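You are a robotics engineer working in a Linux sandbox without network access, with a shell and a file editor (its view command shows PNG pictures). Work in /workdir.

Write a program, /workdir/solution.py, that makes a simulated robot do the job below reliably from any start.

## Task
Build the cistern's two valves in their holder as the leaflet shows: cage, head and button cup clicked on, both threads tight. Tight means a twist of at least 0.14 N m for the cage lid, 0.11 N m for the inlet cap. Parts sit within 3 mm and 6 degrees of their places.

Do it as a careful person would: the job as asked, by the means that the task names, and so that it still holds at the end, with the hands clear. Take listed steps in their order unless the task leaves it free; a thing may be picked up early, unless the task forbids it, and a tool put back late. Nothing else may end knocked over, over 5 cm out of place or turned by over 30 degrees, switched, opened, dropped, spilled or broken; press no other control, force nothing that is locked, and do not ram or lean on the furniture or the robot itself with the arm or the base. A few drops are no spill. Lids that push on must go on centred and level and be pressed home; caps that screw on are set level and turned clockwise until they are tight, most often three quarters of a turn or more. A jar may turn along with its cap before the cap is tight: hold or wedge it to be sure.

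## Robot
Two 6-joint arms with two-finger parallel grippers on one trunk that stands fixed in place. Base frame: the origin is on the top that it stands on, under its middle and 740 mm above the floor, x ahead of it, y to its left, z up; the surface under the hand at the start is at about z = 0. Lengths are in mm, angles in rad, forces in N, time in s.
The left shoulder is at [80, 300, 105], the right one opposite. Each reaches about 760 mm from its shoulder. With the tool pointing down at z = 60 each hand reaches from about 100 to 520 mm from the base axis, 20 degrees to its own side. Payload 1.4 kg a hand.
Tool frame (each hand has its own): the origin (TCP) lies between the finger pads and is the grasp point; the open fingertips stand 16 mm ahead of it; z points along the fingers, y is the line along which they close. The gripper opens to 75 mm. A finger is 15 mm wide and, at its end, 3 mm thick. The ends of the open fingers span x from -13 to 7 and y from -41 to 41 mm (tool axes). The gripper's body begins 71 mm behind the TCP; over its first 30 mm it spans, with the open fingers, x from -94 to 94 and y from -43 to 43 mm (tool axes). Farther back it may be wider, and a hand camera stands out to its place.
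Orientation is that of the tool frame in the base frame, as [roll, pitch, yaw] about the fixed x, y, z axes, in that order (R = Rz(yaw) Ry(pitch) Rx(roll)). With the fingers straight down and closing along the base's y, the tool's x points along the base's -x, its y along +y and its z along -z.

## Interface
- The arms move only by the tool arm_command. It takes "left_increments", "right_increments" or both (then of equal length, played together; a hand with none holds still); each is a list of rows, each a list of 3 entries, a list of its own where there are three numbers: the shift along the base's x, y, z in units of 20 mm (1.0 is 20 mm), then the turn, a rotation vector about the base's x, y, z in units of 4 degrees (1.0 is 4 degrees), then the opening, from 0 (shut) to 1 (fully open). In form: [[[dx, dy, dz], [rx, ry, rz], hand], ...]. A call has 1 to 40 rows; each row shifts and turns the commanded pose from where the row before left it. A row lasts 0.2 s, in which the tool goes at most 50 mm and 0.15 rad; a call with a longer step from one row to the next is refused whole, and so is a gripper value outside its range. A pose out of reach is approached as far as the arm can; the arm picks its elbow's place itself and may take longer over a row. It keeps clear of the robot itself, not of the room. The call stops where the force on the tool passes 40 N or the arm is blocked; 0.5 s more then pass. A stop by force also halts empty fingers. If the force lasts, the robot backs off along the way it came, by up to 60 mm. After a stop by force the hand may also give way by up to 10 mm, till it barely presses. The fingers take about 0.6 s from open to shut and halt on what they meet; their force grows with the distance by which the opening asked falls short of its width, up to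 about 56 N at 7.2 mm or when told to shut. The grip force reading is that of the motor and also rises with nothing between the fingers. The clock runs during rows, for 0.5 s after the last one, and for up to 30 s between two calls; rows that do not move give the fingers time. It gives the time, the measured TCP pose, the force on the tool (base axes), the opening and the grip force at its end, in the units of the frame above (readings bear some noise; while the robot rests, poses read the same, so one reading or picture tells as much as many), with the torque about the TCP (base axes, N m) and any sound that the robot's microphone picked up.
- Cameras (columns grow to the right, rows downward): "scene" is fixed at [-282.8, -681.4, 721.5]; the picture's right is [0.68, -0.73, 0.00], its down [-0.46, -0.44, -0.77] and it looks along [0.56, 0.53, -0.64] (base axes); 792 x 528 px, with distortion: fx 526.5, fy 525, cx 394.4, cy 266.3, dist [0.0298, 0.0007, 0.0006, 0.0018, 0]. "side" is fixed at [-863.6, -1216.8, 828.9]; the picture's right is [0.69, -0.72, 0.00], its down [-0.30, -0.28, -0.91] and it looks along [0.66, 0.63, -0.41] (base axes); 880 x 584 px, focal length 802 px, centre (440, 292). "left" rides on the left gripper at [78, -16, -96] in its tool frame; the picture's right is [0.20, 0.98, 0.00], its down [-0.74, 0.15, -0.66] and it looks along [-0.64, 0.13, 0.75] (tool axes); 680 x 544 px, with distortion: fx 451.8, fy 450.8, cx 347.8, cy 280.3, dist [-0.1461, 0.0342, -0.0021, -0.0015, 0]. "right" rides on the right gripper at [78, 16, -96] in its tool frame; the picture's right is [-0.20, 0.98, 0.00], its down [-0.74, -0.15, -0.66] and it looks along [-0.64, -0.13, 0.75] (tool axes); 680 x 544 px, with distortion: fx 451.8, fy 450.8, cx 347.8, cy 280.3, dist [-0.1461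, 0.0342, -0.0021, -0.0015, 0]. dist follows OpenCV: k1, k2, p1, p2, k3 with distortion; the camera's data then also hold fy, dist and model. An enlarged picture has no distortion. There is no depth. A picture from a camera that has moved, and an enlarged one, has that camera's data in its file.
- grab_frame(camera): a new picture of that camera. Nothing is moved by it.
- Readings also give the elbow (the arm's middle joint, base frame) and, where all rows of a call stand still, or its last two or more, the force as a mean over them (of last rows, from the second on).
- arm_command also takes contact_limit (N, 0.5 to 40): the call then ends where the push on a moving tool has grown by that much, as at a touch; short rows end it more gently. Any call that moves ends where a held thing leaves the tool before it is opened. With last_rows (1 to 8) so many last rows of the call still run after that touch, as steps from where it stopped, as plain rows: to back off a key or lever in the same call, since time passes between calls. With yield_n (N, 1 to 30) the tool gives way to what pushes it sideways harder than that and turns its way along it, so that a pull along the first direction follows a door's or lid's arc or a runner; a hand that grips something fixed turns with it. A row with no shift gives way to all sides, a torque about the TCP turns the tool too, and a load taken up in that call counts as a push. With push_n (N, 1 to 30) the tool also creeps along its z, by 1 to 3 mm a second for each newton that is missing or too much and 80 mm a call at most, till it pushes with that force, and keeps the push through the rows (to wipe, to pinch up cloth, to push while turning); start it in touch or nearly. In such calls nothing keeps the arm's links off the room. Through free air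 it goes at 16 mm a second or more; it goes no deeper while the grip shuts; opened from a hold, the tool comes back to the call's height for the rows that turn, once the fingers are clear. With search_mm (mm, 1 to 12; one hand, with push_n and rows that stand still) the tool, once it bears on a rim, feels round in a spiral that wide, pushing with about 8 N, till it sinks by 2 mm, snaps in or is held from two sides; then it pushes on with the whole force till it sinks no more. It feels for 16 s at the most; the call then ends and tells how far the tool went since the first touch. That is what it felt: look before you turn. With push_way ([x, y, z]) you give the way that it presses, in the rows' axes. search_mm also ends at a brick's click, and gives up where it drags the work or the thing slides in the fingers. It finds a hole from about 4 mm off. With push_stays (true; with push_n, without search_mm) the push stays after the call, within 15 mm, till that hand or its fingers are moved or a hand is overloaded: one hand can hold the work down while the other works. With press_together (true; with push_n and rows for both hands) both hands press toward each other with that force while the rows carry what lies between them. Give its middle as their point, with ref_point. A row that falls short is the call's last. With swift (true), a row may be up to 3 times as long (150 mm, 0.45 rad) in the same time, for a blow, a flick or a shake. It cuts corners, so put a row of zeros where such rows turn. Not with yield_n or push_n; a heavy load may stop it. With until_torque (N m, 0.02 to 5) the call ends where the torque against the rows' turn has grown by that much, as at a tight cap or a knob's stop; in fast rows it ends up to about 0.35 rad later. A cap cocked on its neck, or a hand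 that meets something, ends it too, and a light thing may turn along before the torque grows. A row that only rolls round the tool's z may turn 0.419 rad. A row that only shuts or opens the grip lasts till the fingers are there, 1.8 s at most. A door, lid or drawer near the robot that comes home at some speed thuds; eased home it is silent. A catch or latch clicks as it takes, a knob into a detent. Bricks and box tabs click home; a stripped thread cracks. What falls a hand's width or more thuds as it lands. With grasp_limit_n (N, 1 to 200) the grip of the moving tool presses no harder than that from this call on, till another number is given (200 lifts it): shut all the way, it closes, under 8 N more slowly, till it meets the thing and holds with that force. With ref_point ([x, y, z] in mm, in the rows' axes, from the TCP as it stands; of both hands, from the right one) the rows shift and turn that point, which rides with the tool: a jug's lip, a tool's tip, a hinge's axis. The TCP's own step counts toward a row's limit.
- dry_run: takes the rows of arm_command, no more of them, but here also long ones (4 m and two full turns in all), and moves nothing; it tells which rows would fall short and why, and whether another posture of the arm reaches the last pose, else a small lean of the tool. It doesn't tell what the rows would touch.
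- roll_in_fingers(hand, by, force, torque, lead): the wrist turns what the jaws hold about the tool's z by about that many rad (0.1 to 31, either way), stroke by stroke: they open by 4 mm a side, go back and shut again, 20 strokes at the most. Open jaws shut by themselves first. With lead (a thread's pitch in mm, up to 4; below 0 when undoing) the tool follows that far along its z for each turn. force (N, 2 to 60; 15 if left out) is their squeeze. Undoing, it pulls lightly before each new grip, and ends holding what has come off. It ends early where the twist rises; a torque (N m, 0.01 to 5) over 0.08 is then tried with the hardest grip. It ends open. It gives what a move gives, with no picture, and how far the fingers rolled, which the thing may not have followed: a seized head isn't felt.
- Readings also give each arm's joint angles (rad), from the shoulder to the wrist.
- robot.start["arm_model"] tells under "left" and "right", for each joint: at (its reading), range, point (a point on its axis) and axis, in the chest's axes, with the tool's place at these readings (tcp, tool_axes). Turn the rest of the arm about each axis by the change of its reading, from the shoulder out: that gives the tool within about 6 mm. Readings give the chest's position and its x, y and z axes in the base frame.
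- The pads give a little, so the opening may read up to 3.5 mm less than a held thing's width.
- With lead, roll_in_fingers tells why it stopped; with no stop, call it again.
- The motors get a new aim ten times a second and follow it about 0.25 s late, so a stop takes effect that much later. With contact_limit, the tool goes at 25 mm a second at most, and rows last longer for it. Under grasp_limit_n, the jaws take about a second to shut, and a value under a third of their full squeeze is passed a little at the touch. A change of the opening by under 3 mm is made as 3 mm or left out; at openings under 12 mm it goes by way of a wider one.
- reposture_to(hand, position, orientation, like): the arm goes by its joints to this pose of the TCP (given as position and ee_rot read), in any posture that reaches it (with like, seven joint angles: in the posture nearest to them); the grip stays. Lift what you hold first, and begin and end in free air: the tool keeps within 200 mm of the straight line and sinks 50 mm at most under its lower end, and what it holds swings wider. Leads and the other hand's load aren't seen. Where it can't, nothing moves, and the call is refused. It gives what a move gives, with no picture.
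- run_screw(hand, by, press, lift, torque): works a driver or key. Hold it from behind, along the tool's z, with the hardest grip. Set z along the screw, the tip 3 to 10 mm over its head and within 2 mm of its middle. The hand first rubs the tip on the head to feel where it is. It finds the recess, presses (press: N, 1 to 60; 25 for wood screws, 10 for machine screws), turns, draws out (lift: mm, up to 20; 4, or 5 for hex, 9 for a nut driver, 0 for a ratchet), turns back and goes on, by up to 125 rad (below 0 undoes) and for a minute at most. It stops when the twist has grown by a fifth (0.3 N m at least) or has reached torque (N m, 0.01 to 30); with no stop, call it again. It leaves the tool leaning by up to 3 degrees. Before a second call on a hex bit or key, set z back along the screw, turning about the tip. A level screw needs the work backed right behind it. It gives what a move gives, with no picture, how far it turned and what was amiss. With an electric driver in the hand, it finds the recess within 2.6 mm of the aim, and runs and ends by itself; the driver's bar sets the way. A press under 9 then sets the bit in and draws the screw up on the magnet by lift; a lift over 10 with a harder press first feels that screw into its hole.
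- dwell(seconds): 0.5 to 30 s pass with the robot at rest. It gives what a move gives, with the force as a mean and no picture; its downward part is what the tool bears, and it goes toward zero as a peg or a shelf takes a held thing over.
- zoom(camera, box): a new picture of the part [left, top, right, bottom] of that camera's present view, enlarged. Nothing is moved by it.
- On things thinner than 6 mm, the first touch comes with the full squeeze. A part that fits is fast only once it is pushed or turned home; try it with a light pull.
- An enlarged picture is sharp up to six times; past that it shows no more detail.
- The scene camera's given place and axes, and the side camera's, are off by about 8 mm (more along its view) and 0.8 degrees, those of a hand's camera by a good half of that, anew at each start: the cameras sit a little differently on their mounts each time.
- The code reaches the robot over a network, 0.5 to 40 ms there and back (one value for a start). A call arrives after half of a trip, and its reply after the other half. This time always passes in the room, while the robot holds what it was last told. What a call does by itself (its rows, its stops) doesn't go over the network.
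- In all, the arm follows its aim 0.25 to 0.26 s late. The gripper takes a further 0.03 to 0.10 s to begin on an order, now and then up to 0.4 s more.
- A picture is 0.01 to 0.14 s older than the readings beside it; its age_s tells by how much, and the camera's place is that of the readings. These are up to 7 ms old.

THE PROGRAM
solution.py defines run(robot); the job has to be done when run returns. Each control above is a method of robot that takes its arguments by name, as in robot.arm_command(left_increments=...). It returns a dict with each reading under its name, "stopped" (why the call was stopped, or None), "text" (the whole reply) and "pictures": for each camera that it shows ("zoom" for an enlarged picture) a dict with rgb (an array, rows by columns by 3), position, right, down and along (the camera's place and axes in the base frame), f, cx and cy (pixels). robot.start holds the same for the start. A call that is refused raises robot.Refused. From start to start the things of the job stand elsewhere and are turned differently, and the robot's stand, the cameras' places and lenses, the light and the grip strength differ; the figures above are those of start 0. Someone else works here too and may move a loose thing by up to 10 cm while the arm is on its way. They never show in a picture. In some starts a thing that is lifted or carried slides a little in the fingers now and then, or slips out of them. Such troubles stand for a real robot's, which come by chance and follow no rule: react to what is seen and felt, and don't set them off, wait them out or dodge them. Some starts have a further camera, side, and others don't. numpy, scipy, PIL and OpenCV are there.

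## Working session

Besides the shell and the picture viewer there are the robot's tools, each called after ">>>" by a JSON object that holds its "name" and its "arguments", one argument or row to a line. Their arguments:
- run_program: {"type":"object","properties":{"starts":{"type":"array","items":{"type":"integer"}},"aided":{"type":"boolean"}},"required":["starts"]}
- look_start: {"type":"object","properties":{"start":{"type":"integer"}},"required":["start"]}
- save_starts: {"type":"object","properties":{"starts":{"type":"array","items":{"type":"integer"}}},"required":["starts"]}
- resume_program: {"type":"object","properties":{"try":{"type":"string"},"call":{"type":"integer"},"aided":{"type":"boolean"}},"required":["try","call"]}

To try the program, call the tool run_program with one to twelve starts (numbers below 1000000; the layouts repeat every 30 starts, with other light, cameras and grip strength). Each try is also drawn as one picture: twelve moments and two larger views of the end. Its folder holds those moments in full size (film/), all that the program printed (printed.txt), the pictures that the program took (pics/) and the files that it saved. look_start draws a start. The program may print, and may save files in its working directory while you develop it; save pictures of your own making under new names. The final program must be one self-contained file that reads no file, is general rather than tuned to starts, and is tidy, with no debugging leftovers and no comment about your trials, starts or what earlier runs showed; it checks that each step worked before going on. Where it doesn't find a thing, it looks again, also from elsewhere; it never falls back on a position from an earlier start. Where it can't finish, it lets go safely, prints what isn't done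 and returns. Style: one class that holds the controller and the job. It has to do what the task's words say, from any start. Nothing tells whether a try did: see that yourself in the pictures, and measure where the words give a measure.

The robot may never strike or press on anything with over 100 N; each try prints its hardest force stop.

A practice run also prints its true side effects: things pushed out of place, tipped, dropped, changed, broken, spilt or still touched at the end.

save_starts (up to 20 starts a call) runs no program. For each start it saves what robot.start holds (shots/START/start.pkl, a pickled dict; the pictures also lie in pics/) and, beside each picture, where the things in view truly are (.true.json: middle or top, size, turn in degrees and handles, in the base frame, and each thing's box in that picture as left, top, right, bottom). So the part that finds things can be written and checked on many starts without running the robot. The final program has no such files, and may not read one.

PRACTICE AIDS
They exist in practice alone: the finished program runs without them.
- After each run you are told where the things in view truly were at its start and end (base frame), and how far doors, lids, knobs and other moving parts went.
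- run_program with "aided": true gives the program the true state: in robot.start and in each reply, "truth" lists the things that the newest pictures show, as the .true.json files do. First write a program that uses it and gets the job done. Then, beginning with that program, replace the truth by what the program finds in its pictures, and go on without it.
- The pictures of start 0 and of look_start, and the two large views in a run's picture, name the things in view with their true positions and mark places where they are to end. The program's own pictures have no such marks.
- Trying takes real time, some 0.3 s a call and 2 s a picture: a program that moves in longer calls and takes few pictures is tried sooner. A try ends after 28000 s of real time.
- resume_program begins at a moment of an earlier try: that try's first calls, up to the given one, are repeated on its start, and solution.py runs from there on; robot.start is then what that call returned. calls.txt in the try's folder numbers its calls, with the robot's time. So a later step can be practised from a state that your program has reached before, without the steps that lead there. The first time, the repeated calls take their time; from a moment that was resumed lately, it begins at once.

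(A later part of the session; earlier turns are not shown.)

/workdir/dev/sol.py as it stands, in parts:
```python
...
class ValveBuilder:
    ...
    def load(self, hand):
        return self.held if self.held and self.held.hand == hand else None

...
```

```bash
cd /workdir; cat src/6_plan.py src/7_act.py
```

```text
    # ------------------------------------------------------------ choosing holds

    def place_of(self, name):
        """Where the part belongs, by what it goes on."""
        step = STEPS[name]
        return self.known[step.on].pose @ shift(0, step.y, step.seat)

    def strain(self, hand, tools, opening, room, wanted=True, force=0):
        """How awkward each of the wanted tool poses is: infinite where it is out of reach or touches something."""
        q = true_joints(hand, tools, self.errors[hand])
        margin = joint_margin(q)
        if force:
            margin = np.minimum(margin, joint_margin(q + bend(hand, q, (0, 0, -force))) + .05)
        cost, ok = np.full(margin.shape, np.inf), (margin > .06) & wanted
        if ok.any():
            gap = self.gap(hand, q[ok], np.broadcast_to(opening, ok.shape)[ok], room, weighted=True)
            cost[ok] = np.where(gap > .6, 4 * np.exp(-abs(gap) / 1.2) + 4 * np.exp(-margin[ok] / .15), np.inf)
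        return cost

    def taking(self, hand, name, pose):
        """The cost of each hold on the part at that pose, and the opening to come with."""
        kinds, room = grasps(name), pack(self.scenery(name) + solids_of(name, pose))
        tools = pose @ kinds.tools
        wide, narrow = (np.minimum(kinds.width + extra, FULL_OPENING) for extra in (24, 13))
        level = abs(tools[..., 2, 1]) < .55
        first = self.strain(hand, tools, wide, room, level)
        second = self.strain(hand, tools, narrow, room, level & (first > 1.2)) + .8
        return np.minimum(first, second) + 4 * tools[..., 2, 1] ** 2, np.where(first < second, wide, narrow)

    def placing(self, hand, name, rest, tools, width):
        """The cost of each hold for setting the part on its place or down at a rest, and how far above that the
        fingers must let go of it."""
        step, place = STEPS[name], self.place_of(name) if rest is None else rest
        rise, joint = (step.entry - step.seat, step.joint) if rest is None else (10, 'laid')
        room, tools = pack(self.scenery(name) + solids_of(name, place)), place @ tools
        opening = np.minimum(width + RELEASE, FULL_OPENING)
        above = self.strain(hand, shift(0, 0, rise + ABOVE) @ tools, opening, room, abs(tools[..., 2, 1]) < .55)
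        cost, drops = np.full(above.shape, np.inf), np.zeros(above.shape)
        for drop in {'laid': (0, 2.5), 'slid': (0, 3, *range(10, int(rise) - 25, 10))}.get(joint, (0,)):
            extra = .4 * (drop > 0) + drop / 40
            this = extra + self.strain(hand, shift(0, 0, drop) @ tools, opening, room,
                                       np.isfinite(above) & (cost > extra + .5), 25 * (joint == 'click'))
            drops[this < cost], cost = drop, np.minimum(cost, this)
        if joint == 'thread':
            cost += 2 - clockwise_room(np.isfinite(cost)) / 4
        return cost + above + 4 * tools[..., 2, 1] ** 2, drops

    def way_out(self, hand, tool, opening, room):
        """The cost of the best straight way between a tool pose and a clear one nearby, and that pose."""
        back, up = -tool[:3, 2], np.array([0, 0, 1])
        ways = unit(np.array([back, back + up, up, back * (1, 1, .2)]))
        tools = shift(ways[:, None] * np.array([[5], [11], [19], [29], [41], [55]])) @ tool
        cost = self.strain(hand, tools, opening, room).max(1) + (0, .1, .3, .3)
        gap = self.gap(hand, true_joints(hand, tools[:, -1], self.errors[hand]), np.full(4, opening), room)
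        cost += np.maximum(14 - gap, 0) / 5
        return cost.min(), tools[cost.argmin(), -1]

    def free_rests(self, name, pose):
        """Poses at clear spots of the table where a part taken at that pose can be put down to be taken anew."""
        spots = np.mgrid[130:560:20, -520:521:20, 60:61].reshape(3, -1).T.astype(float)
        spots = spots[self.on_table(spots)]
        room = pack(self.scenery(name))
        upright = name != 'inlet riser'
        states = ['upright'] * upright + ['lying'] * int(pose[2, 2] < .7 and 'lying' in rests(name))
        found = []
        for state in states:
            poses = shift(spots * (1, 1, 0))[:, None] @ turn('z', SPINS[::3] if state == 'lying' else [0]) @ rests(name)[state]
            poses = poses.reshape(-1, 4, 4)
            balls = part_spheres(name)[::3]
            middles = apply(poses, balls[:, :3])
            middles[..., 2] = np.maximum(middles[..., 2], 12)
            gap = sphere_gaps(middles, balls[:, 3], room, 70, table=False).min(1)
            cost = np.where(gap > 22, (70 - gap) / 15, np.inf) + norm(poses[:, :2, 3] - (330, 0)) / 150
            for _ in range(8 if state == 'upright' else 14):
                if np.isfinite(cost.min()):
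                    found.append(poses[cost.argmin()])
                    cost += 2 * np.exp(-(norm(poses[:, :3, 3] - found[-1][:3, 3]) / 110) ** 2) + 2 * (
                        state == 'lying') * (poses[:, :3, 2] @ found[-1][:3, 2] > .9)
        return found

    def plan(self, name, boldness):
        """The hand and hold to take a part with, and the rest to take it to if no hold serves both where it is and
        where it belongs. Boldness mixes chance into the choice."""
        kinds, pose = grasps(name), self.known[name].pose
        first, openings = map(np.array, zip(*(self.taking(hand, name, pose) for hand in HANDS)))
        first += kinds.cost[:, None] + self.rng.uniform(0, boldness, first.shape)
        last = np.array([self.placing(hand, name, None, kinds.tools, kinds.width)[0] for hand in HANDS])
        turns = np.min([np.roll(last, k, -1) for k in range(0, len(SPINS), 6 if name in PEGS else 1)], 0)
        costs, stops = [first + turns], [None]
        if costs[0].min() > 5:
            stops += self.free_rests(name, pose)
            there = [np.array([self.taking(hand, name, rest)[0].min(1) for hand in HANDS]) for rest in stops[1:]]
            onward = [(cost + kinds.cost + last.min(2)).min() for cost in there]
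            for cost, direct in zip(there, onward):
                further = min((cost + kinds.cost + other).min() + beyond for other, beyond in zip(there, onward))
                costs.append(first + cost[..., None] + min(direct, further + 4) + 2.5)
        costs, best = np.array(costs), None
        room, lifted = pack(self.scenery()), pack(self.scenery(name))
        for index in np.argsort(costs, axis=None)[:120]:
            stop, side, kind, spin = index = np.unravel_index(index, costs.shape)
            if not np.isfinite(costs[index]) or best and costs[index] > best.cost - .3:
                break
            hand, hold, opening = HANDS[side], kinds.tools[kind, spin], openings[side, kind, spin]
            cost, standoff = self.way_out(hand, pose @ hold, opening, room)
            cost += self.strain(hand, shift(0, 0, [12, 25, LIFT]) @ pose @ hold, kinds.width[kind, 0], lifted).max()
            if costs[index] + cost / 2 < (best.cost if best else np.inf):
                best = SimpleNamespace(cost=costs[index] + cost / 2, hand=hand, hold=hold, opening=opening,
                                       width=kinds.width[kind, 0], standoff=standoff, rest=stops[stop])
        if not best:
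            raise Setback('no hand can take it')
        return best

    def plan_release(self, rest):
        """The held part's pose when it is let go, with its best spin, and the tool's way out from there."""
        held, name = self.held, self.held.name
        place = self.place_of(name) if rest is None else rest
        spins = SPINS[::6] if name in PEGS and rest is None else SPINS
        if rest is not None and rest[2, 2] < .7:
            spins = spins + np.arctan2(held.grip[1, 0], held.grip[1, 1])
        tools = turn('z', spins) @ inverse(held.grip)
        costs, drops = self.placing(held.hand, name, rest, tools, np.array(held.width))
        costs += travel_distance(true_joints(held.hand, place @ tools, self.errors[held.hand]), self.posture(held.hand)) / 1500
        room, opening, best = pack(self.scenery() + solids_of(name, place)), min(held.width + RELEASE, FULL_OPENING), None
        for i in np.argsort(costs)[:min(6, np.isfinite(costs).sum())]:
            cost, _ = self.way_out(held.hand, shift(0, 0, drops[i]) @ place @ tools[i], opening, room)
            if costs[i] + cost / 2 < (best[0] if best else np.inf):
                best = costs[i] + cost / 2, place @ turn('z', spins[i]), drops[i]
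        if not best:
            raise Setback('it cannot be set down with this hold')
        return best[1:]


    # ------------------------------------------------------------ handling

    def pick(self, name, plan):
        hand, thing = plan.hand, self.known[name]
        planned, step = thing.pose, STEPS[name]
        place = self.place_of(name) @ shift(0, 0, step.entry - step.seat) if plan.rest is None else plan.rest
        outward = np.arctan2(*(place[:2, 3] - ARM_BASE[hand][:2])[::-1])
        later = shift(place[:3, 3] + (0, 0, 30)) @ leaning(outward, .7)
        self.make_way(hand, [later, plan.standoff, planned @ plan.hold], place[:3, 3])
        self.travel(hand, true_joints(hand, plan.standoff, self.errors[hand]), plan.opening)
        for within in (2.5, 1.):
            fit = self.observe(hand).fits.get(name)
            if self.known.get(name) is not thing or norm(change(planned, thing.pose)[3:]) > 12:
                raise Setback('it is no longer where it was')
            if within > 2 and fit and quality(fit) < TRACKED:
                self.forget(name)
                raise Setback('it does not look as expected')
            self.glide(hand, unspun(thing.pose, planned) @ plan.hold)
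            self.settle(hand, unspun(thing.pose, planned) @ plan.hold, within)
        self.set_opening(hand, 0, grasp_limit_n=step.force)
        self.trace('gripped', self.width(hand), plan.width, self.reading[hand + '_grip_force'])
        if not -5 < self.width(hand) - plan.width < 3:
            self.let_go(hand, plan.opening)
            self.forget(name)
            raise Setback('the fingers missed it')
        grip = inverse(self.tool(hand)) @ self.known.pop(name).pose
        middle = apply(grip, (0, 0, apply(inverse(grip), pad_point(name))[2]))
        centred = middle * (1, 0, 1) + inverse(plan.hold)[:3, 3] * (0, 1, 0)
        level = twist([*np.cross(grip[:3, 2], unit(grip[:3, 2] * (1, 0, 1))), 0, 0, 0])
        self.held = SimpleNamespace(name=name, hand=hand, width=plan.width, origin=thing.pose,
                                    grip=shift(centred) @ level @ shift(-middle) @ grip)
        self.lift(LIFT)

    def lift(self, height):
        """Raises the held part by that height, or right off its place if it is on it, and measures it."""
        hand, step = self.held.hand, STEPS[self.held.name]
        x, y, z = (inverse(self.place_of(self.held.name)) @ self.held_pose())[:3, 3]
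        if np.hypot(x, y) < 15:
            height = step.entry - step.seat + ABOVE - z
        if height > 0:
            self.glide(hand, shift(0, 0, height) @ self.tool(hand))
        self.measure_held()

    def let_go(self, hand, opening):
        """Opens the fingers and draws the hand back."""
        self.set_opening(hand, opening)
        self.held = None
        self.glide(hand, self.way_out(hand, self.tool(hand), opening, self.room(hand))[1])

    def height_on(self, place):
        """How high the held part is above a place."""
        return (inverse(place) @ self.held_pose())[2, 3]

    def carry_to(self, pose, within=None, pace=.4):
        """Moves the held part in a straight line, and settles it there if a tolerance is given."""
        hand, tool = self.held.hand, pose @ inverse(self.held.grip)
        self.glide(hand, tool, pace)
        if within:
            self.settle(hand, tool, within, self.held.grip[:3, 3])

    def bear_on(self, place, force, moves=np.eye(4)[None], pace=.3):
        """Presses the held part down on its place, as high as it now stands, while it makes those moves."""
        poses = place @ shift(0, 0, self.height_on(place)) @ moves
        self.press(self.held.hand, poses @ inverse(self.held.grip), force, self.held.grip[:3, 3], pace)

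    def put_down(self, rest):
        name, hand = self.held.name, self.held.hand
        place, drop = self.plan_release(rest)
        tools = shift(0, 0, [drop, 10 + ABOVE]) @ place @ inverse(self.held.grip)
        self.make_way(hand, tools, place[:3, 3])
        self.travel(hand, true_joints(hand, tools[-1], self.errors[hand]))
        self.measure_held()
        self.carry_to(shift(0, 0, 6 + drop) @ place, 1.5)
        self.carry_to(shift(0, 0, drop - 2) @ place, pace=.15)
        self.known[name] = self.add_thing(name, place, STANDING if place[2, 2] > .99 else LOOSE)
        self.let_go(hand, min(self.held.width + RELEASE + 6, FULL_OPENING))
        self.observe(hand)

    def loosen_stack(self, name):
        """The parts under this one have some play and may have moved; they are measured afresh."""
        for below in self.built:
            thing = self.known[below]
            if norm(thing.pose[:2, 3] - self.place_of(name)[:2, 3]) < 60:
                self.known[below] = self.add_thing(below, thing.pose, SETTLED)

    def line_up(self, spin, height):
        """Brings the held part over its place until the pictures show it there; gives the place."""
        name = self.held.name
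        for _ in range(3):
            self.carry_to(self.place_of(name) @ spin @ shift(0, 0, height), .9)
            part = self.measure_held(apply(self.place_of(name), (0, 0, height + 5))).pose
            off = change(np.eye(4), inverse(self.place_of(name) @ spin) @ part)
            if norm(off[3:5]) < 1.1 and norm(off[:3]) < .025:
                break
        return self.place_of(name) @ spin

    def lower(self, place, rim, goal, near):
        """Lowers the held part past the rim of its place to the goal, or until it stops near that. Where it catches,
        it is raised a little and tried slightly aside."""
        aside, tries, way = place, 0, self.rng.uniform(0, 7)
        while (height := self.height_on(place)) > goal + .7:
            stride = 5 if abs(height - rim) < 6 else 15
            self.carry_to(aside @ shift(0, 0, max(height - stride, goal - 2)), pace=.15)
            self.trace('  lower', (inverse(place) @ self.held_pose())[:3, 3])
            if self.height_on(place) > height - 1.5:
                if self.height_on(place) < goal + near:
                    break
                if tries == 5:
                    return False
                aside = place @ shift(apply(turn('z', way + 2.4 * tries), (.5 + .3 * tries, 0, 0)))
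                self.carry_to(aside @ shift(0, 0, height + 3.5), 1)
                tries += 1
        return True

    def lay_in(self, place):
        """Dips the held side of a gasket into its locating ring, draws it up to the ring and lays it flat."""
        side = unit(apply(inverse(self.held.grip), pad_point(self.held.name)) * (1, 1, 0))
        edge = side * shape(self.held.name).radius
        for along, height, tilt in ((-3, 5, .2), (-3, .3, .2), (3.5, .3, .2), (3, -.5, 0), (1, -.5, 0)):
            move = twist([*np.cross((0, 0, tilt), side), *(edge + along * side + (0, 0, height))])
            self.carry_to(place @ move @ shift(-edge), pace=.15)
            self.trace('  lay', (inverse(place @ shift(edge)) @ self.held_pose() @ shift(edge))[:3, 3], side)
        return True

    def click_on(self, place):
        """Presses ever harder until the part clicks."""
        for force in range(6, 35, 4):
            self.bear_on(place, force)
            self.trace('  press', force, self.height_on(place), np.array(self.reading[self.held.hand + '_ft_force']))
            if 'click' in self.reading['text']:
                break
        self.bear_on(place, 2)

    def insert(self):
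        name, hand, step = self.held.name, self.held.hand, STEPS[self.held.name]
        rise = step.entry - step.seat
        rim = PEG_LENGTH if step.joint == 'peg' else rise
        place, drop = self.plan_release(None)
        spin = inverse(self.place_of(name)) @ place
        tools = shift(0, 0, [rim + 3, drop, rise + ABOVE]) @ place @ inverse(self.held.grip)
        self.make_way(hand, tools, apply(place, (0, 0, rim + 3)), shape(name).radius)
        self.travel(hand, true_joints(hand, tools[-1], self.errors[hand]))
        for _ in range(3):
            self.loosen_stack(name)
            self.measure_held(apply(place, (0, 0, rise + 10)))
            place = self.line_up(spin, rise + 4)
            if rim < rise:
                place = self.line_up(spin, rim + 4)
            near = {'click': 7, 'thread': 14}.get(step.joint, 3.5)
            if self.lay_in(place) if name in GASKETS else self.lower(place, rim, drop, near):
                break
            self.carry_to(place @ shift(0, 0, rise + 8))
        else:
            raise Setback('it does not go on')
        if step.joint == 'peg':
            self.bear_on(place, 10)
            self.bear_on(place, 2)
        elif step.joint == 'click':
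            self.click_on(place)
        elif step.joint == 'thread':
            self.screw_on(place)
        if not drop and name not in GASKETS:
            self.bear_on(place, 0)
        self.trace('down', self.height_on(place), drop)
        self.loosen_stack(name)
        self.last_seen[name] = SimpleNamespace(name=name, pose=self.place_of(name) @ spin)
        self.let_go(hand, min(self.held.width + RELEASE, FULL_OPENING))
        self.check(name, hand)

    def screw_on(self, place):
        self.checkpoint('thread ' + self.held.name)
        raise KeyError('threads')

    def check(self, name, hand):
        """Finds where the part has come to rest; it counts as built in only if that is its place."""
        step, model, place = STEPS[name], shape(name), self.last_seen[name].pose
        views = [self.watch(hand), self.watch(other_hand(hand), apply(place, model.middle))]
        heights = np.arange(3.5, step.entry - step.seat + 3, 3.5)
        fits = [best_fit(lambda start: fit_shape(view, name, start, shift(apply(start, model.middle)), BUILT_IN,
                                                 self.obstacles()), view, place, (2.5,), heights) for view in views]
        best = max(filter(None, fits), key=lambda fit: quality(fit) * (.5 + fit.share), default=None)
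        self.trace('check', *[fit and quality(fit) for fit in fits])
        for view, fit in zip(views, fits):
            view.fits[name] = fit
        if not best or quality(best) < TRACKED:
            raise Setback('it is not on its place')
        self.known[name] = thing = self.add_thing(name, best.pose, BUILT_IN)
        del self.last_seen[name]
        for view, fit in zip(views, fits):
            if fit and quality(fit) >= TRACKED and norm(change(fit.pose, best.pose)[3:]) < 4:
                self.add_sighting(view, thing, fit)
        self.adjust(views[0])
        off = change(np.eye(4), unspun(inverse(self.place_of(name)) @ thing.pose, np.eye(4)))
        self.trace('  off', off)
        if off[5] + model.radius * norm(off[:2]) > (2.2 if name in GASKETS else 3) or norm(off[3:5]) > 2.8:
            raise Setback('it is not right down')
        self.built.append(name)

    # ------------------------------------------------------------ the job

    def leave_start(self):
        for hand in HANDS:
            self.observe(hand)
            x, y, z = self.tool(hand)[:3, 3]
            self.glide(hand, shift(x - 10, y, z + 35) @ leaning(0, .15), 1)
            self.glide(hand, shift(x - 40, y, z + 125) @ leaning(0, .6), 1)

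    def still_holds(self):
        """Checks that the held part is still between the fingers; if not, it is to be looked for under them."""
        held = self.held
        self.call('dwell', seconds=1.5)
        if self.width(held.hand) < max(held.width / 2, held.width - 12):
            self.last_seen[held.name] = SimpleNamespace(name=held.name, pose=shift(self.held_pose()[:3, 3] * (1, 1, 0)))
            self.held = None
        return self.held is not None

    def set_aside(self):
        """Puts the held part down wherever its hold allows."""
        origin = self.held.origin
        for rest in self.free_rests(self.held.name, origin) + [origin]:
            try:
                self.plan_release(rest)
            except Setback:
                continue
            return self.put_down(rest)
        raise Setback('there is no place to put it down')

    def build_in(self, name):
        setbacks = 0
        for _ in range(16):
            try:
                if self.held and self.still_holds():
                    self.lift(15)
                    if setbacks % 2:
                        self.insert()
                    else:
                        self.set_aside()
                elif name not in self.known:
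                    self.survey([name], 12, self.last_seen[name].pose[:3, 3] if name in self.last_seen else None)
                else:
                    plan = self.plan(name, .01 + setbacks * .3)
                    self.trace('plan', name, plan)
                    self.pick(name, plan)
                    if plan.rest is None:
                        self.insert()
                    else:
                        self.put_down(plan.rest)
            except Setback as setback:
                self.trace('SETBACK', name, setback)
                setbacks += 1
                if setbacks > MAXSET:
                    break
            if name in self.built:
                return
        raise Setback(name)
```

```bash
cd /workdir/dev; cat harness.py build.py res.sh e_job.py e_res.py ed.py replay.py
```

```text
import pickle, time, os, sys, traceback
np.set_printoptions(precision=2, suppress=True, linewidth=220)
def fmt(x):
    if isinstance(x,SimpleNamespace) and hasattr(x,'hold'):
        return 'cost %.1f %s h%.0f t%.0f open %.0f rest %s'%(x.cost,x.hand,(x.hold@shift(1,0,10))[2,3],np.degrees(np.arctan2(-x.hold[2,0],-x.hold[2,2])),x.opening,None if x.rest is None else (x.rest[:2,3].round(),x.rest[:3,2].round(1)))
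    if isinstance(x,(float,np.floating)): return '%.2f'%x
    if isinstance(x,np.ndarray) and x.shape==(6,): return 'deg%s mm%s'%(np.degrees(x[:3]).round(1),x[3:].round(1))
    if isinstance(x,np.ndarray): return str(x.round(1))
    return str(x)
class Dev(ValveBuilder):
    def __init__(s,robot,state=None):
        s.n=0; s.log=[]; s.f=open('out.txt','w'); os.makedirs('v',exist_ok=True); s.t0=time.process_time(); s.pending=[]
        if state:
            s.__dict__.update(pickle.load(open(state,'rb'))); s.robot=SimpleNamespace(start={**robot.start,'pictures':s.pics0},**{k:getattr(robot,k) for k in('arm_command','grab_frame','zoom','dwell','dry_run')})
        else: super().__init__(robot); s.pics0={h:robot.start['pictures'][h] for h in HANDS}
    def checkpoint(s,tag):
        s.flush(); pickle.dump({k:v for k,v in s.__dict__.items() if k not in('robot','f','log','t0','pending','reading')}|{'reading':{k:v for k,v in s.reading.items() if k!='pictures'}},open('ck_%s.pkl'%tag.replace(' ','_'),'wb')); s.trace('CHECKPOINT',tag,'t%.0f c%.0f'%(s.reading['t'],time.process_time()-s.t0))
        pickle.dump(s.log,open('log.pkl','wb'))
    def trace(s,*a): print(s.n,*map(fmt,a),file=s.f,flush=True)
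    def call(s,control,**k):
        if control=='arm_command': s.flush()
        r=super().call(control,**k); s.n+=1
        s.log.append(dict(n=s.n,control=control,args=k,aim={h:s.aim[h].copy() for h in HANDS},lead={h:s.lead[h].copy() for h in HANDS},where=[f.name for f in traceback.extract_stack()[-6:-1]],r={a:b for a,b in r.items() if a not in('pictures','truth')}))
        extra=[l for l in r['text'].split('\n') if not l.startswith(('t:','left_','right_','chest','right joints','left joints'))]
        if control=='arm_command' and extra: s.trace('TEXT',' | '.join(extra)[:300])
        return r
    def take_view(s,hand,around=None):
        s.dump(); v=super().take_view(hand,around); v.n=s.n; v.tag=hand[0]+('z' if around is not None else ''); s.pending.append(v); return v
    def flush(s):
        for v in s.pending:
            im=np.uint8(np.clip(v.image,0,255)); txt=[]
            for n,f in getattr(v,'fits',{}).items():
                if not f: continue
                q=quality(f); col=(255,0,255) if q>=TRACKED else (255,255,0)
                for x,y in f.uv[::2]: cv2.circle(im,(int(x*16),int(y*16)),10,col,-1,cv2.LINE_AA,4)
                cv2.putText(im,'%s %.2f'%(n.split()[-1],q),tuple(np.int32(f.uv.mean(0))),0,.6,col,2); txt.append('%s %.2f'%(n,q))
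            cv2.imwrite('v/%04d%s.jpg'%(v.n,v.tag),im[:,:,::-1],[1,85])
        s.pending=[]
    def dump(s):
        os.makedirs('st',exist_ok=True); pickle.dump({k:v for k,v in s.__dict__.items() if k not in('robot','f','log','t0','pending','reading','viewpoints','glimpses','pics0')}|{'reading':{k:v for k,v in s.reading.items() if k!='pictures'}},open('st/%d.pkl'%s.n,'wb'))
    def measure_held(s,watch=None):
        g=s.held.grip; t=super().measure_held(watch); n=s.held.name
        qs=['%s %.2f'%(v.tag,quality(v.fits[n]) if v.fits.get(n) else -1) for v in s.pending[-2:]]
        d=change(g,s.held.grip); o=change(np.eye(4),inverse(s.place_of(n))@t.pose@turn('z',-np.arctan2(*(inverse(s.place_of(n))@t.pose)[[1,0],0])))
        s.trace(' held',*qs,'dg %.1fd %.1f'%(np.degrees(norm(d[:3])),norm(d[3:])),'off %.1fd %.1f %.1f %.1f'%(np.degrees(norm(o[:2])),*o[3:]) if watch is not None else '')
        return t
    def forget(s,name): s.trace('forget',name); super().forget(name)
    def report(s):
        s.trace('known','; '.join('%s %d %.2f %s'%(n.split()[-1],t.hits,t.quality,apply(t.pose,shape(n).middle).round().astype(int)) for n,t in s.known.items()),'MISSING',s.missing(),'leaflet',s.leaflet and (s.leaflet.place[:2,3],np.degrees(s.leaflet.place[1,0]).round()))
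def guarded(b,f):
    try: f()
    except Exception as e: b.trace(repr(e) if isinstance(e,Setback) else traceback.format_exc()[-700:]); print(repr(e)[:100])
    b.flush(); pickle.dump(b.log,open('log.pkl','wb'))
MAXSET=2
import glob,sys
src=''.join(open(f).read() for f in sorted(glob.glob('/workdir/src/[0-9]*.py')))
open('/workdir/dev/sol.py','w').write(src)
if len(sys.argv)>1: src+='\n\n'+open('/workdir/dev/harness.py').read()+'\n'+open(sys.argv[1]).read()
open('/workdir/solution.py','w').write(src)
#!/bin/bash
# res.sh RUN TAG [tail]: build for resuming at that checkpoint
cd /workdir/dev; d=$(ls -d /workdir/runs/$1* | head -1); python build.py ${3:-e_res.py}; echo "STATE='$d/ck_$2.pkl'" >> /workdir/solution.py; grep "CHECKPOINT ${2//_/ }" $d/out.txt; basename $d
def run(robot):
    b=Dev(robot)
    def job():
        b.leave_start(); b.survey(b.missing(),26); b.report(); b.checkpoint('survey')
        for name in list(STEPS)[:N]:
            b.build_in(name); b.checkpoint(name)
    guarded(b,job)
def run(robot):
    b=Dev(robot,STATE)
    def job():
        for name in list(STEPS)[:N]:
            if name not in b.built: b.build_in(name); b.checkpoint(name)
    guarded(b,job)
N=13
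def sub(p,*pairs):
    p='/workdir/src/'+__import__('glob').glob(p+'*.py',root_dir='/workdir/src')[0]; s=open(p).read()
    for a,b in zip(pairs[::2],pairs[1::2]):
        assert s.count(a)==1,(p,a,s.count(a)); s=s.replace(a,b)
    open(p,'w').write(s)
def method(p,name,text):
    "replaces a whole method/function"
    import re
    p='/workdir/src/'+__import__('glob').glob(p+'*.py',root_dir='/workdir/src')[0]; s=open(p).read()
    m=re.search(r'^( *)def %s\(.*?(?=^\1(?:def |# ---|@|class )|^[^ \n]|\Z)'%name,s,re.S|re.M); assert m,name
    old=m.group(0); tail=old[len(old.rstrip('\n')):]
    open(p,'w').write(s[:m.start()]+(text.strip('\n')+tail if text else '')+s[m.end():])
import json, glob, pickle, re, time, sys, os
from sol import *
import sol
from mont import mont
np.set_printoptions(precision=2,suppress=True,linewidth=200)
def pic(f):
    p=json.load(open(f[:-3]+'json')); p['rgb']=cv2.imread(f)[:,:,::-1].copy(); return p
def rundir(run): return glob.glob(f'/workdir/runs/{run}*')[0]
class Replay:
    def __init__(s,run):
        s.dir=rundir(run); s.log=pickle.load(open(s.dir+'/log.pkl','rb'))
        s.start={**s.log[0]['r'],'pictures':{h:pic(f'{s.dir}/pics/000_{h}.png') for h in HANDS if os.path.exists(f'{s.dir}/pics/000_{h}.png')}}
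        s.shots=[l for l in s.log if l['control'] in('grab_frame','zoom')]; s.byn={l['n']:l for l in s.log}
        fs=sorted([f for f in glob.glob(s.dir+'/pics/*.png') if '/000_' not in f],key=lambda f:int(f.split('/')[-1].split('_')[0]))
        for l,f in zip(s.shots[::-1],fs[::-1]): l['file']=f
    def reply(s,l):
        k='zoom' if l['control']=='zoom' else l['args']['camera']
        return {**l['r'],'pictures':{k:pic(l['file'])}}
    def grab_frame(s,camera,box=None): return s.reply(s.cur)
    zoom=grab_frame
def show(v,name,f,size=300,scale=None):
    c=f.uv.mean(0); half=max(np.ptp(f.uv,axis=0).max()*.62,25); k=size/2/half
    M=np.float32([[k,0,size/2-k*c[0]],[0,k,size/2-k*c[1]]]); im=np.uint8(np.clip(cv2.warpAffine(v.image,M,(size,size),flags=cv2.INTER_CUBIC),0,255))
    for x,y in (f.uv-c)*k+size/2: cv2.circle(im,(int(x*16),int(y*16)),12,(255,0,255),-1,cv2.LINE_AA,4)
    cv2.putText(im,'%s q%.2f r%.2f c%.2f'%(name.split()[-1],quality(f),f.rim,f.creases),(2,size-22),0,.45,(255,255,0)); cv2.putText(im,'f%.2f s%.2f fr%.2f sh%.2f st%.1f'%(f.filled,f.spilled,f.free,f.share,f.strain),(2,size-6),0,.45,(255,255,0))
    return im
def load(run,tag):
    b=ValveBuilder.__new__(ValveBuilder); b.__dict__.update(pickle.load(open(rundir(run)+f'/ck_{tag}.pkl','rb'))); b.robot=Replay(run); return b
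def view_of(b,n):
    l=b.robot.cur=b.robot.byn[n]; h=l['args']['camera']; b.reading.update(l['r']); b.watching[h]=None; b.play={k:np.zeros(6) for k in HANDS}
    if l['control']=='zoom': b.zoom_box=lambda *a:None
    return b.take_view(h,None if l['control']=='grab_frame' else 0)
def at(run,n,R=None):
    "the state just before picture call n, and that view"
    b=ValveBuilder.__new__(ValveBuilder); b.__dict__.update(pickle.load(open(rundir(run)+f'/st/{n-1}.pkl','rb'))); b.robot=R or Replay(run); b.glimpses=[]
    l=b.robot.cur=b.robot.byn[n]; b.zoom_box=lambda *a:None
    return b,b.take_view(l['args']['camera'],None if l['control']=='grab_frame' else 0)
```

```bash
cd /workdir/dev; export OMP_NUM_THREADS=1; python - <<'EOF'
import pickle,glob,numpy as np
from sol import *
np.set_printoptions(precision=2,suppress=True)
for run in ('020_start0','020_start1'):
    fs=sorted(glob.glob(f'/workdir/runs/{run}/st/*.pkl'),key=lambda f:int(f.split('/')[-1][:-4]))
    for f in fs[::5]:
        s=pickle.load(open(f,'rb')); print(f.split('/')[-1],s['table']['left'],s['table']['right'])
EOF
```

```text
0.pkl [-0.29 -0.04  4.7 ] [-0.29 -0.04  4.7 ]
13.pkl [-0.28 -0.06  4.81] [-0.32 -0.04  4.72]
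23.pkl [-0.29 -0.06  4.71] [-0.32 -0.04  4.62]
33.pkl [-0.26 -0.04  4.8 ] [-0.26 -0.03  4.93]
44.pkl [-0.25 -0.06  4.68] [-0.3  -0.02  4.66]
57.pkl [-0.27 -0.06  4.61] [-0.27 -0.02  4.78]
64.pkl [-0.24 -0.06  4.8 ] [-0.3  -0.03  4.47]
79.pkl [-0.24 -0.05  4.76] [-0.34 -0.03  4.55]
91.pkl [-0.22 -0.05  4.87] [-0.3  -0.03  4.65]
99.pkl [-0.19 -0.05  4.93] [-0.32 -0.04  4.56]
114.pkl [-0.28 -0.06  4.49] [-0.34 -0.03  4.64]
127.pkl [-0.26 -0.07  4.68] [-0.31 -0.03  4.58]
134.pkl [-0.18 -0.06  4.96] [-0.32 -0.04  4.54]
147.pkl [-0.26 -0.07  4.58] [-0.31 -0.04  4.51]
162.pkl [-0.24 -0.05  4.93] [-0.27 -0.03  4.7 ]
170.pkl [-0.23 -0.06  4.82] [-0.26 -0.03  4.72]
179.pkl [-0.29 -0.05  4.74] [-0.31 -0.05  4.54]
196.pkl [-0.25 -0.07  4.6 ] [-0.31 -0.04  4.42]
205.pkl [-0.24 -0.05  4.82] [-0.32 -0.04  4.6 ]
213.pkl [-0.24 -0.05  4.75] [-0.32 -0.04  4.56]
234.pkl [-0.25 -0.06  4.83] [-0.27 -0.05  4.47]
248.pkl [-0.27 -0.07  4.58] [-0.31 -0.03  4.57]
255.pkl [-0.11 -0.13  4.56] [-0.32 -0.04  4.51]
272.pkl [ 0.03 -0.1   5.06] [-0.32 -0.05  4.52]
287.pkl [ 0.05 -0.16  5.05] [-0.27 -0.05  4.56]
295.pkl [ 0.04 -0.09  5.02] [-0.31 -0.04  4.49]
304.pkl [ 0.03 -0.08  5.14] [-0.31 -0.05  4.47]
321.pkl [ 0.05 -0.15  5.11] [-0.32 -0.03  4.67]
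330.pkl [ 0.04 -0.09  4.96] [-0.29 -0.04  4.65]
340.pkl [ 0.05 -0.15  5.18] [-0.31 -0.04  4.66]
355.pkl [ 0.02 -0.06  4.51] [-0.31 -0.03  4.6 ]
367.pkl [ 0.04 -0.1   5.03] [-0.31 -0.03  4.63]
376.pkl [ 0.06 -0.16  5.02] [-0.31 -0.04  4.54]
392.pkl [ 0.02 -0.08  5.03] [-0.34 -0.03  4.62]
408.pkl [ 0.02 -0.05  4.58] [-0.31 -0.03  4.61]
416.pkl [ 0.05 -0.15  5.05] [-0.32 -0.04  4.5 ]
0.pkl [-0.29 -0.04  4.7 ] [-0.29 -0.04  4.7 ]
13.pkl [-0.29 -0.03  4.79] [-0.26 -0.05  4.65]
23.pkl [-0.3  -0.04  4.75] [-0.21 -0.03  4.82]
33.pkl [-0.27 -0.04  4.76] [-0.26 -0.05  4.5 ]
47.pkl [-0.27 -0.03  4.86] [-0.25 -0.04  4.71]
55.pkl [-0.27 -0.03  4.78] [-0.23 -0.05  4.59]
64.pkl [-0.25 -0.03  4.97] [-0.26 -0.06  4.63]
81.pkl [-0.28 -0.03  4.82] [-0.27 -0.04  4.5 ]
90.pkl [-0.26 -0.04  4.79] [-0.22 -0.05  4.66]
103.pkl [-0.24 -0.02  4.93] [-0.26 -0.05  4.43]
119.pkl [-0.26 -0.03  4.91] [-0.26 -0.05  4.53]
127.pkl [-0.26 -0.03  4.85] [-0.22 -0.05  4.68]
136.pkl [-0.25 -0.03  4.89] [-0.22 -0.07  4.7 ]
153.pkl [-0.27 -0.04  4.66] [-0.29 -0.04  4.42]
162.pkl [-0.25 -0.04  4.81] [-0.22 -0.04  4.62]
171.pkl [-0.27 -0.04  4.77] [-0.26 -0.06  4.6 ]
187.pkl [-0.3  -0.03  4.82] [-0.24 -0.05  4.39]
196.pkl [-0.27 -0.03  4.79] [-0.22 -0.04  4.71]
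209.pkl [-0.26 -0.03  4.99] [-0.27 -0.04  4.58]
224.pkl [-0.28 -0.04  4.69] [-0.25 -0.05  4.66]
232.pkl [-0.26 -0.04  4.72] [-0.23 -0.04  4.56]
243.pkl [-0.27 -0.04  4.63] [-0.24 -0.05  4.76]
257.pkl [-0.27 -0.03  4.9 ] [-0.2  -0.04  4.61]
266.pkl [-0.26 -0.03  4.8 ] [-0.21 -0.05  4.7 ]
275.pkl [-0.31 -0.02  4.78] [-0.24 -0.05  4.77]
295.pkl [-0.3  -0.03  4.91] [-0.25 -0.05  4.61]
304.pkl [-0.26 -0.03  4.8 ] [-0.24 -0.05  4.57]
312.pkl [-0.27 -0.03  4.77] [-0.25 -0.05  4.61]
331.pkl [-0.29 -0.03  4.83] [-0.2  -0.04  4.64]
340.pkl [-0.27 -0.03  4.83] [-0.23 -0.05  4.67]
353.pkl [-0.26 -0.03  4.89] [-0.25 -0.04  4.71]
367.pkl [-0.3  -0.03  4.85] [-0.25 -0.05  4.51]
375.pkl [-0.24 -0.02  4.92] [-0.25 -0.05  4.66]
384.pkl [-0.24 -0.03  4.91] [-0.22 -0.05  4.69]
403.pkl [-0.29 -0.03  4.83] [-0.25 -0.05  4.59]
412.pkl [-0.26 -0.03  4.73] [-0.21 -0.04  4.76]
421.pkl [-0.27 -0.04  4.78] [-0.26 -0.05  4.59]
436.pkl [-0.27 -0.04  4.73] [-0.24 -0.06  4.59]
448.pkl [-0.26 -0.04  4.71] [-0.23 -0.05  4.65]
456.pkl [-0.27 -0.03  4.8 ] [-0.23 -0.06  4.6 ]
```

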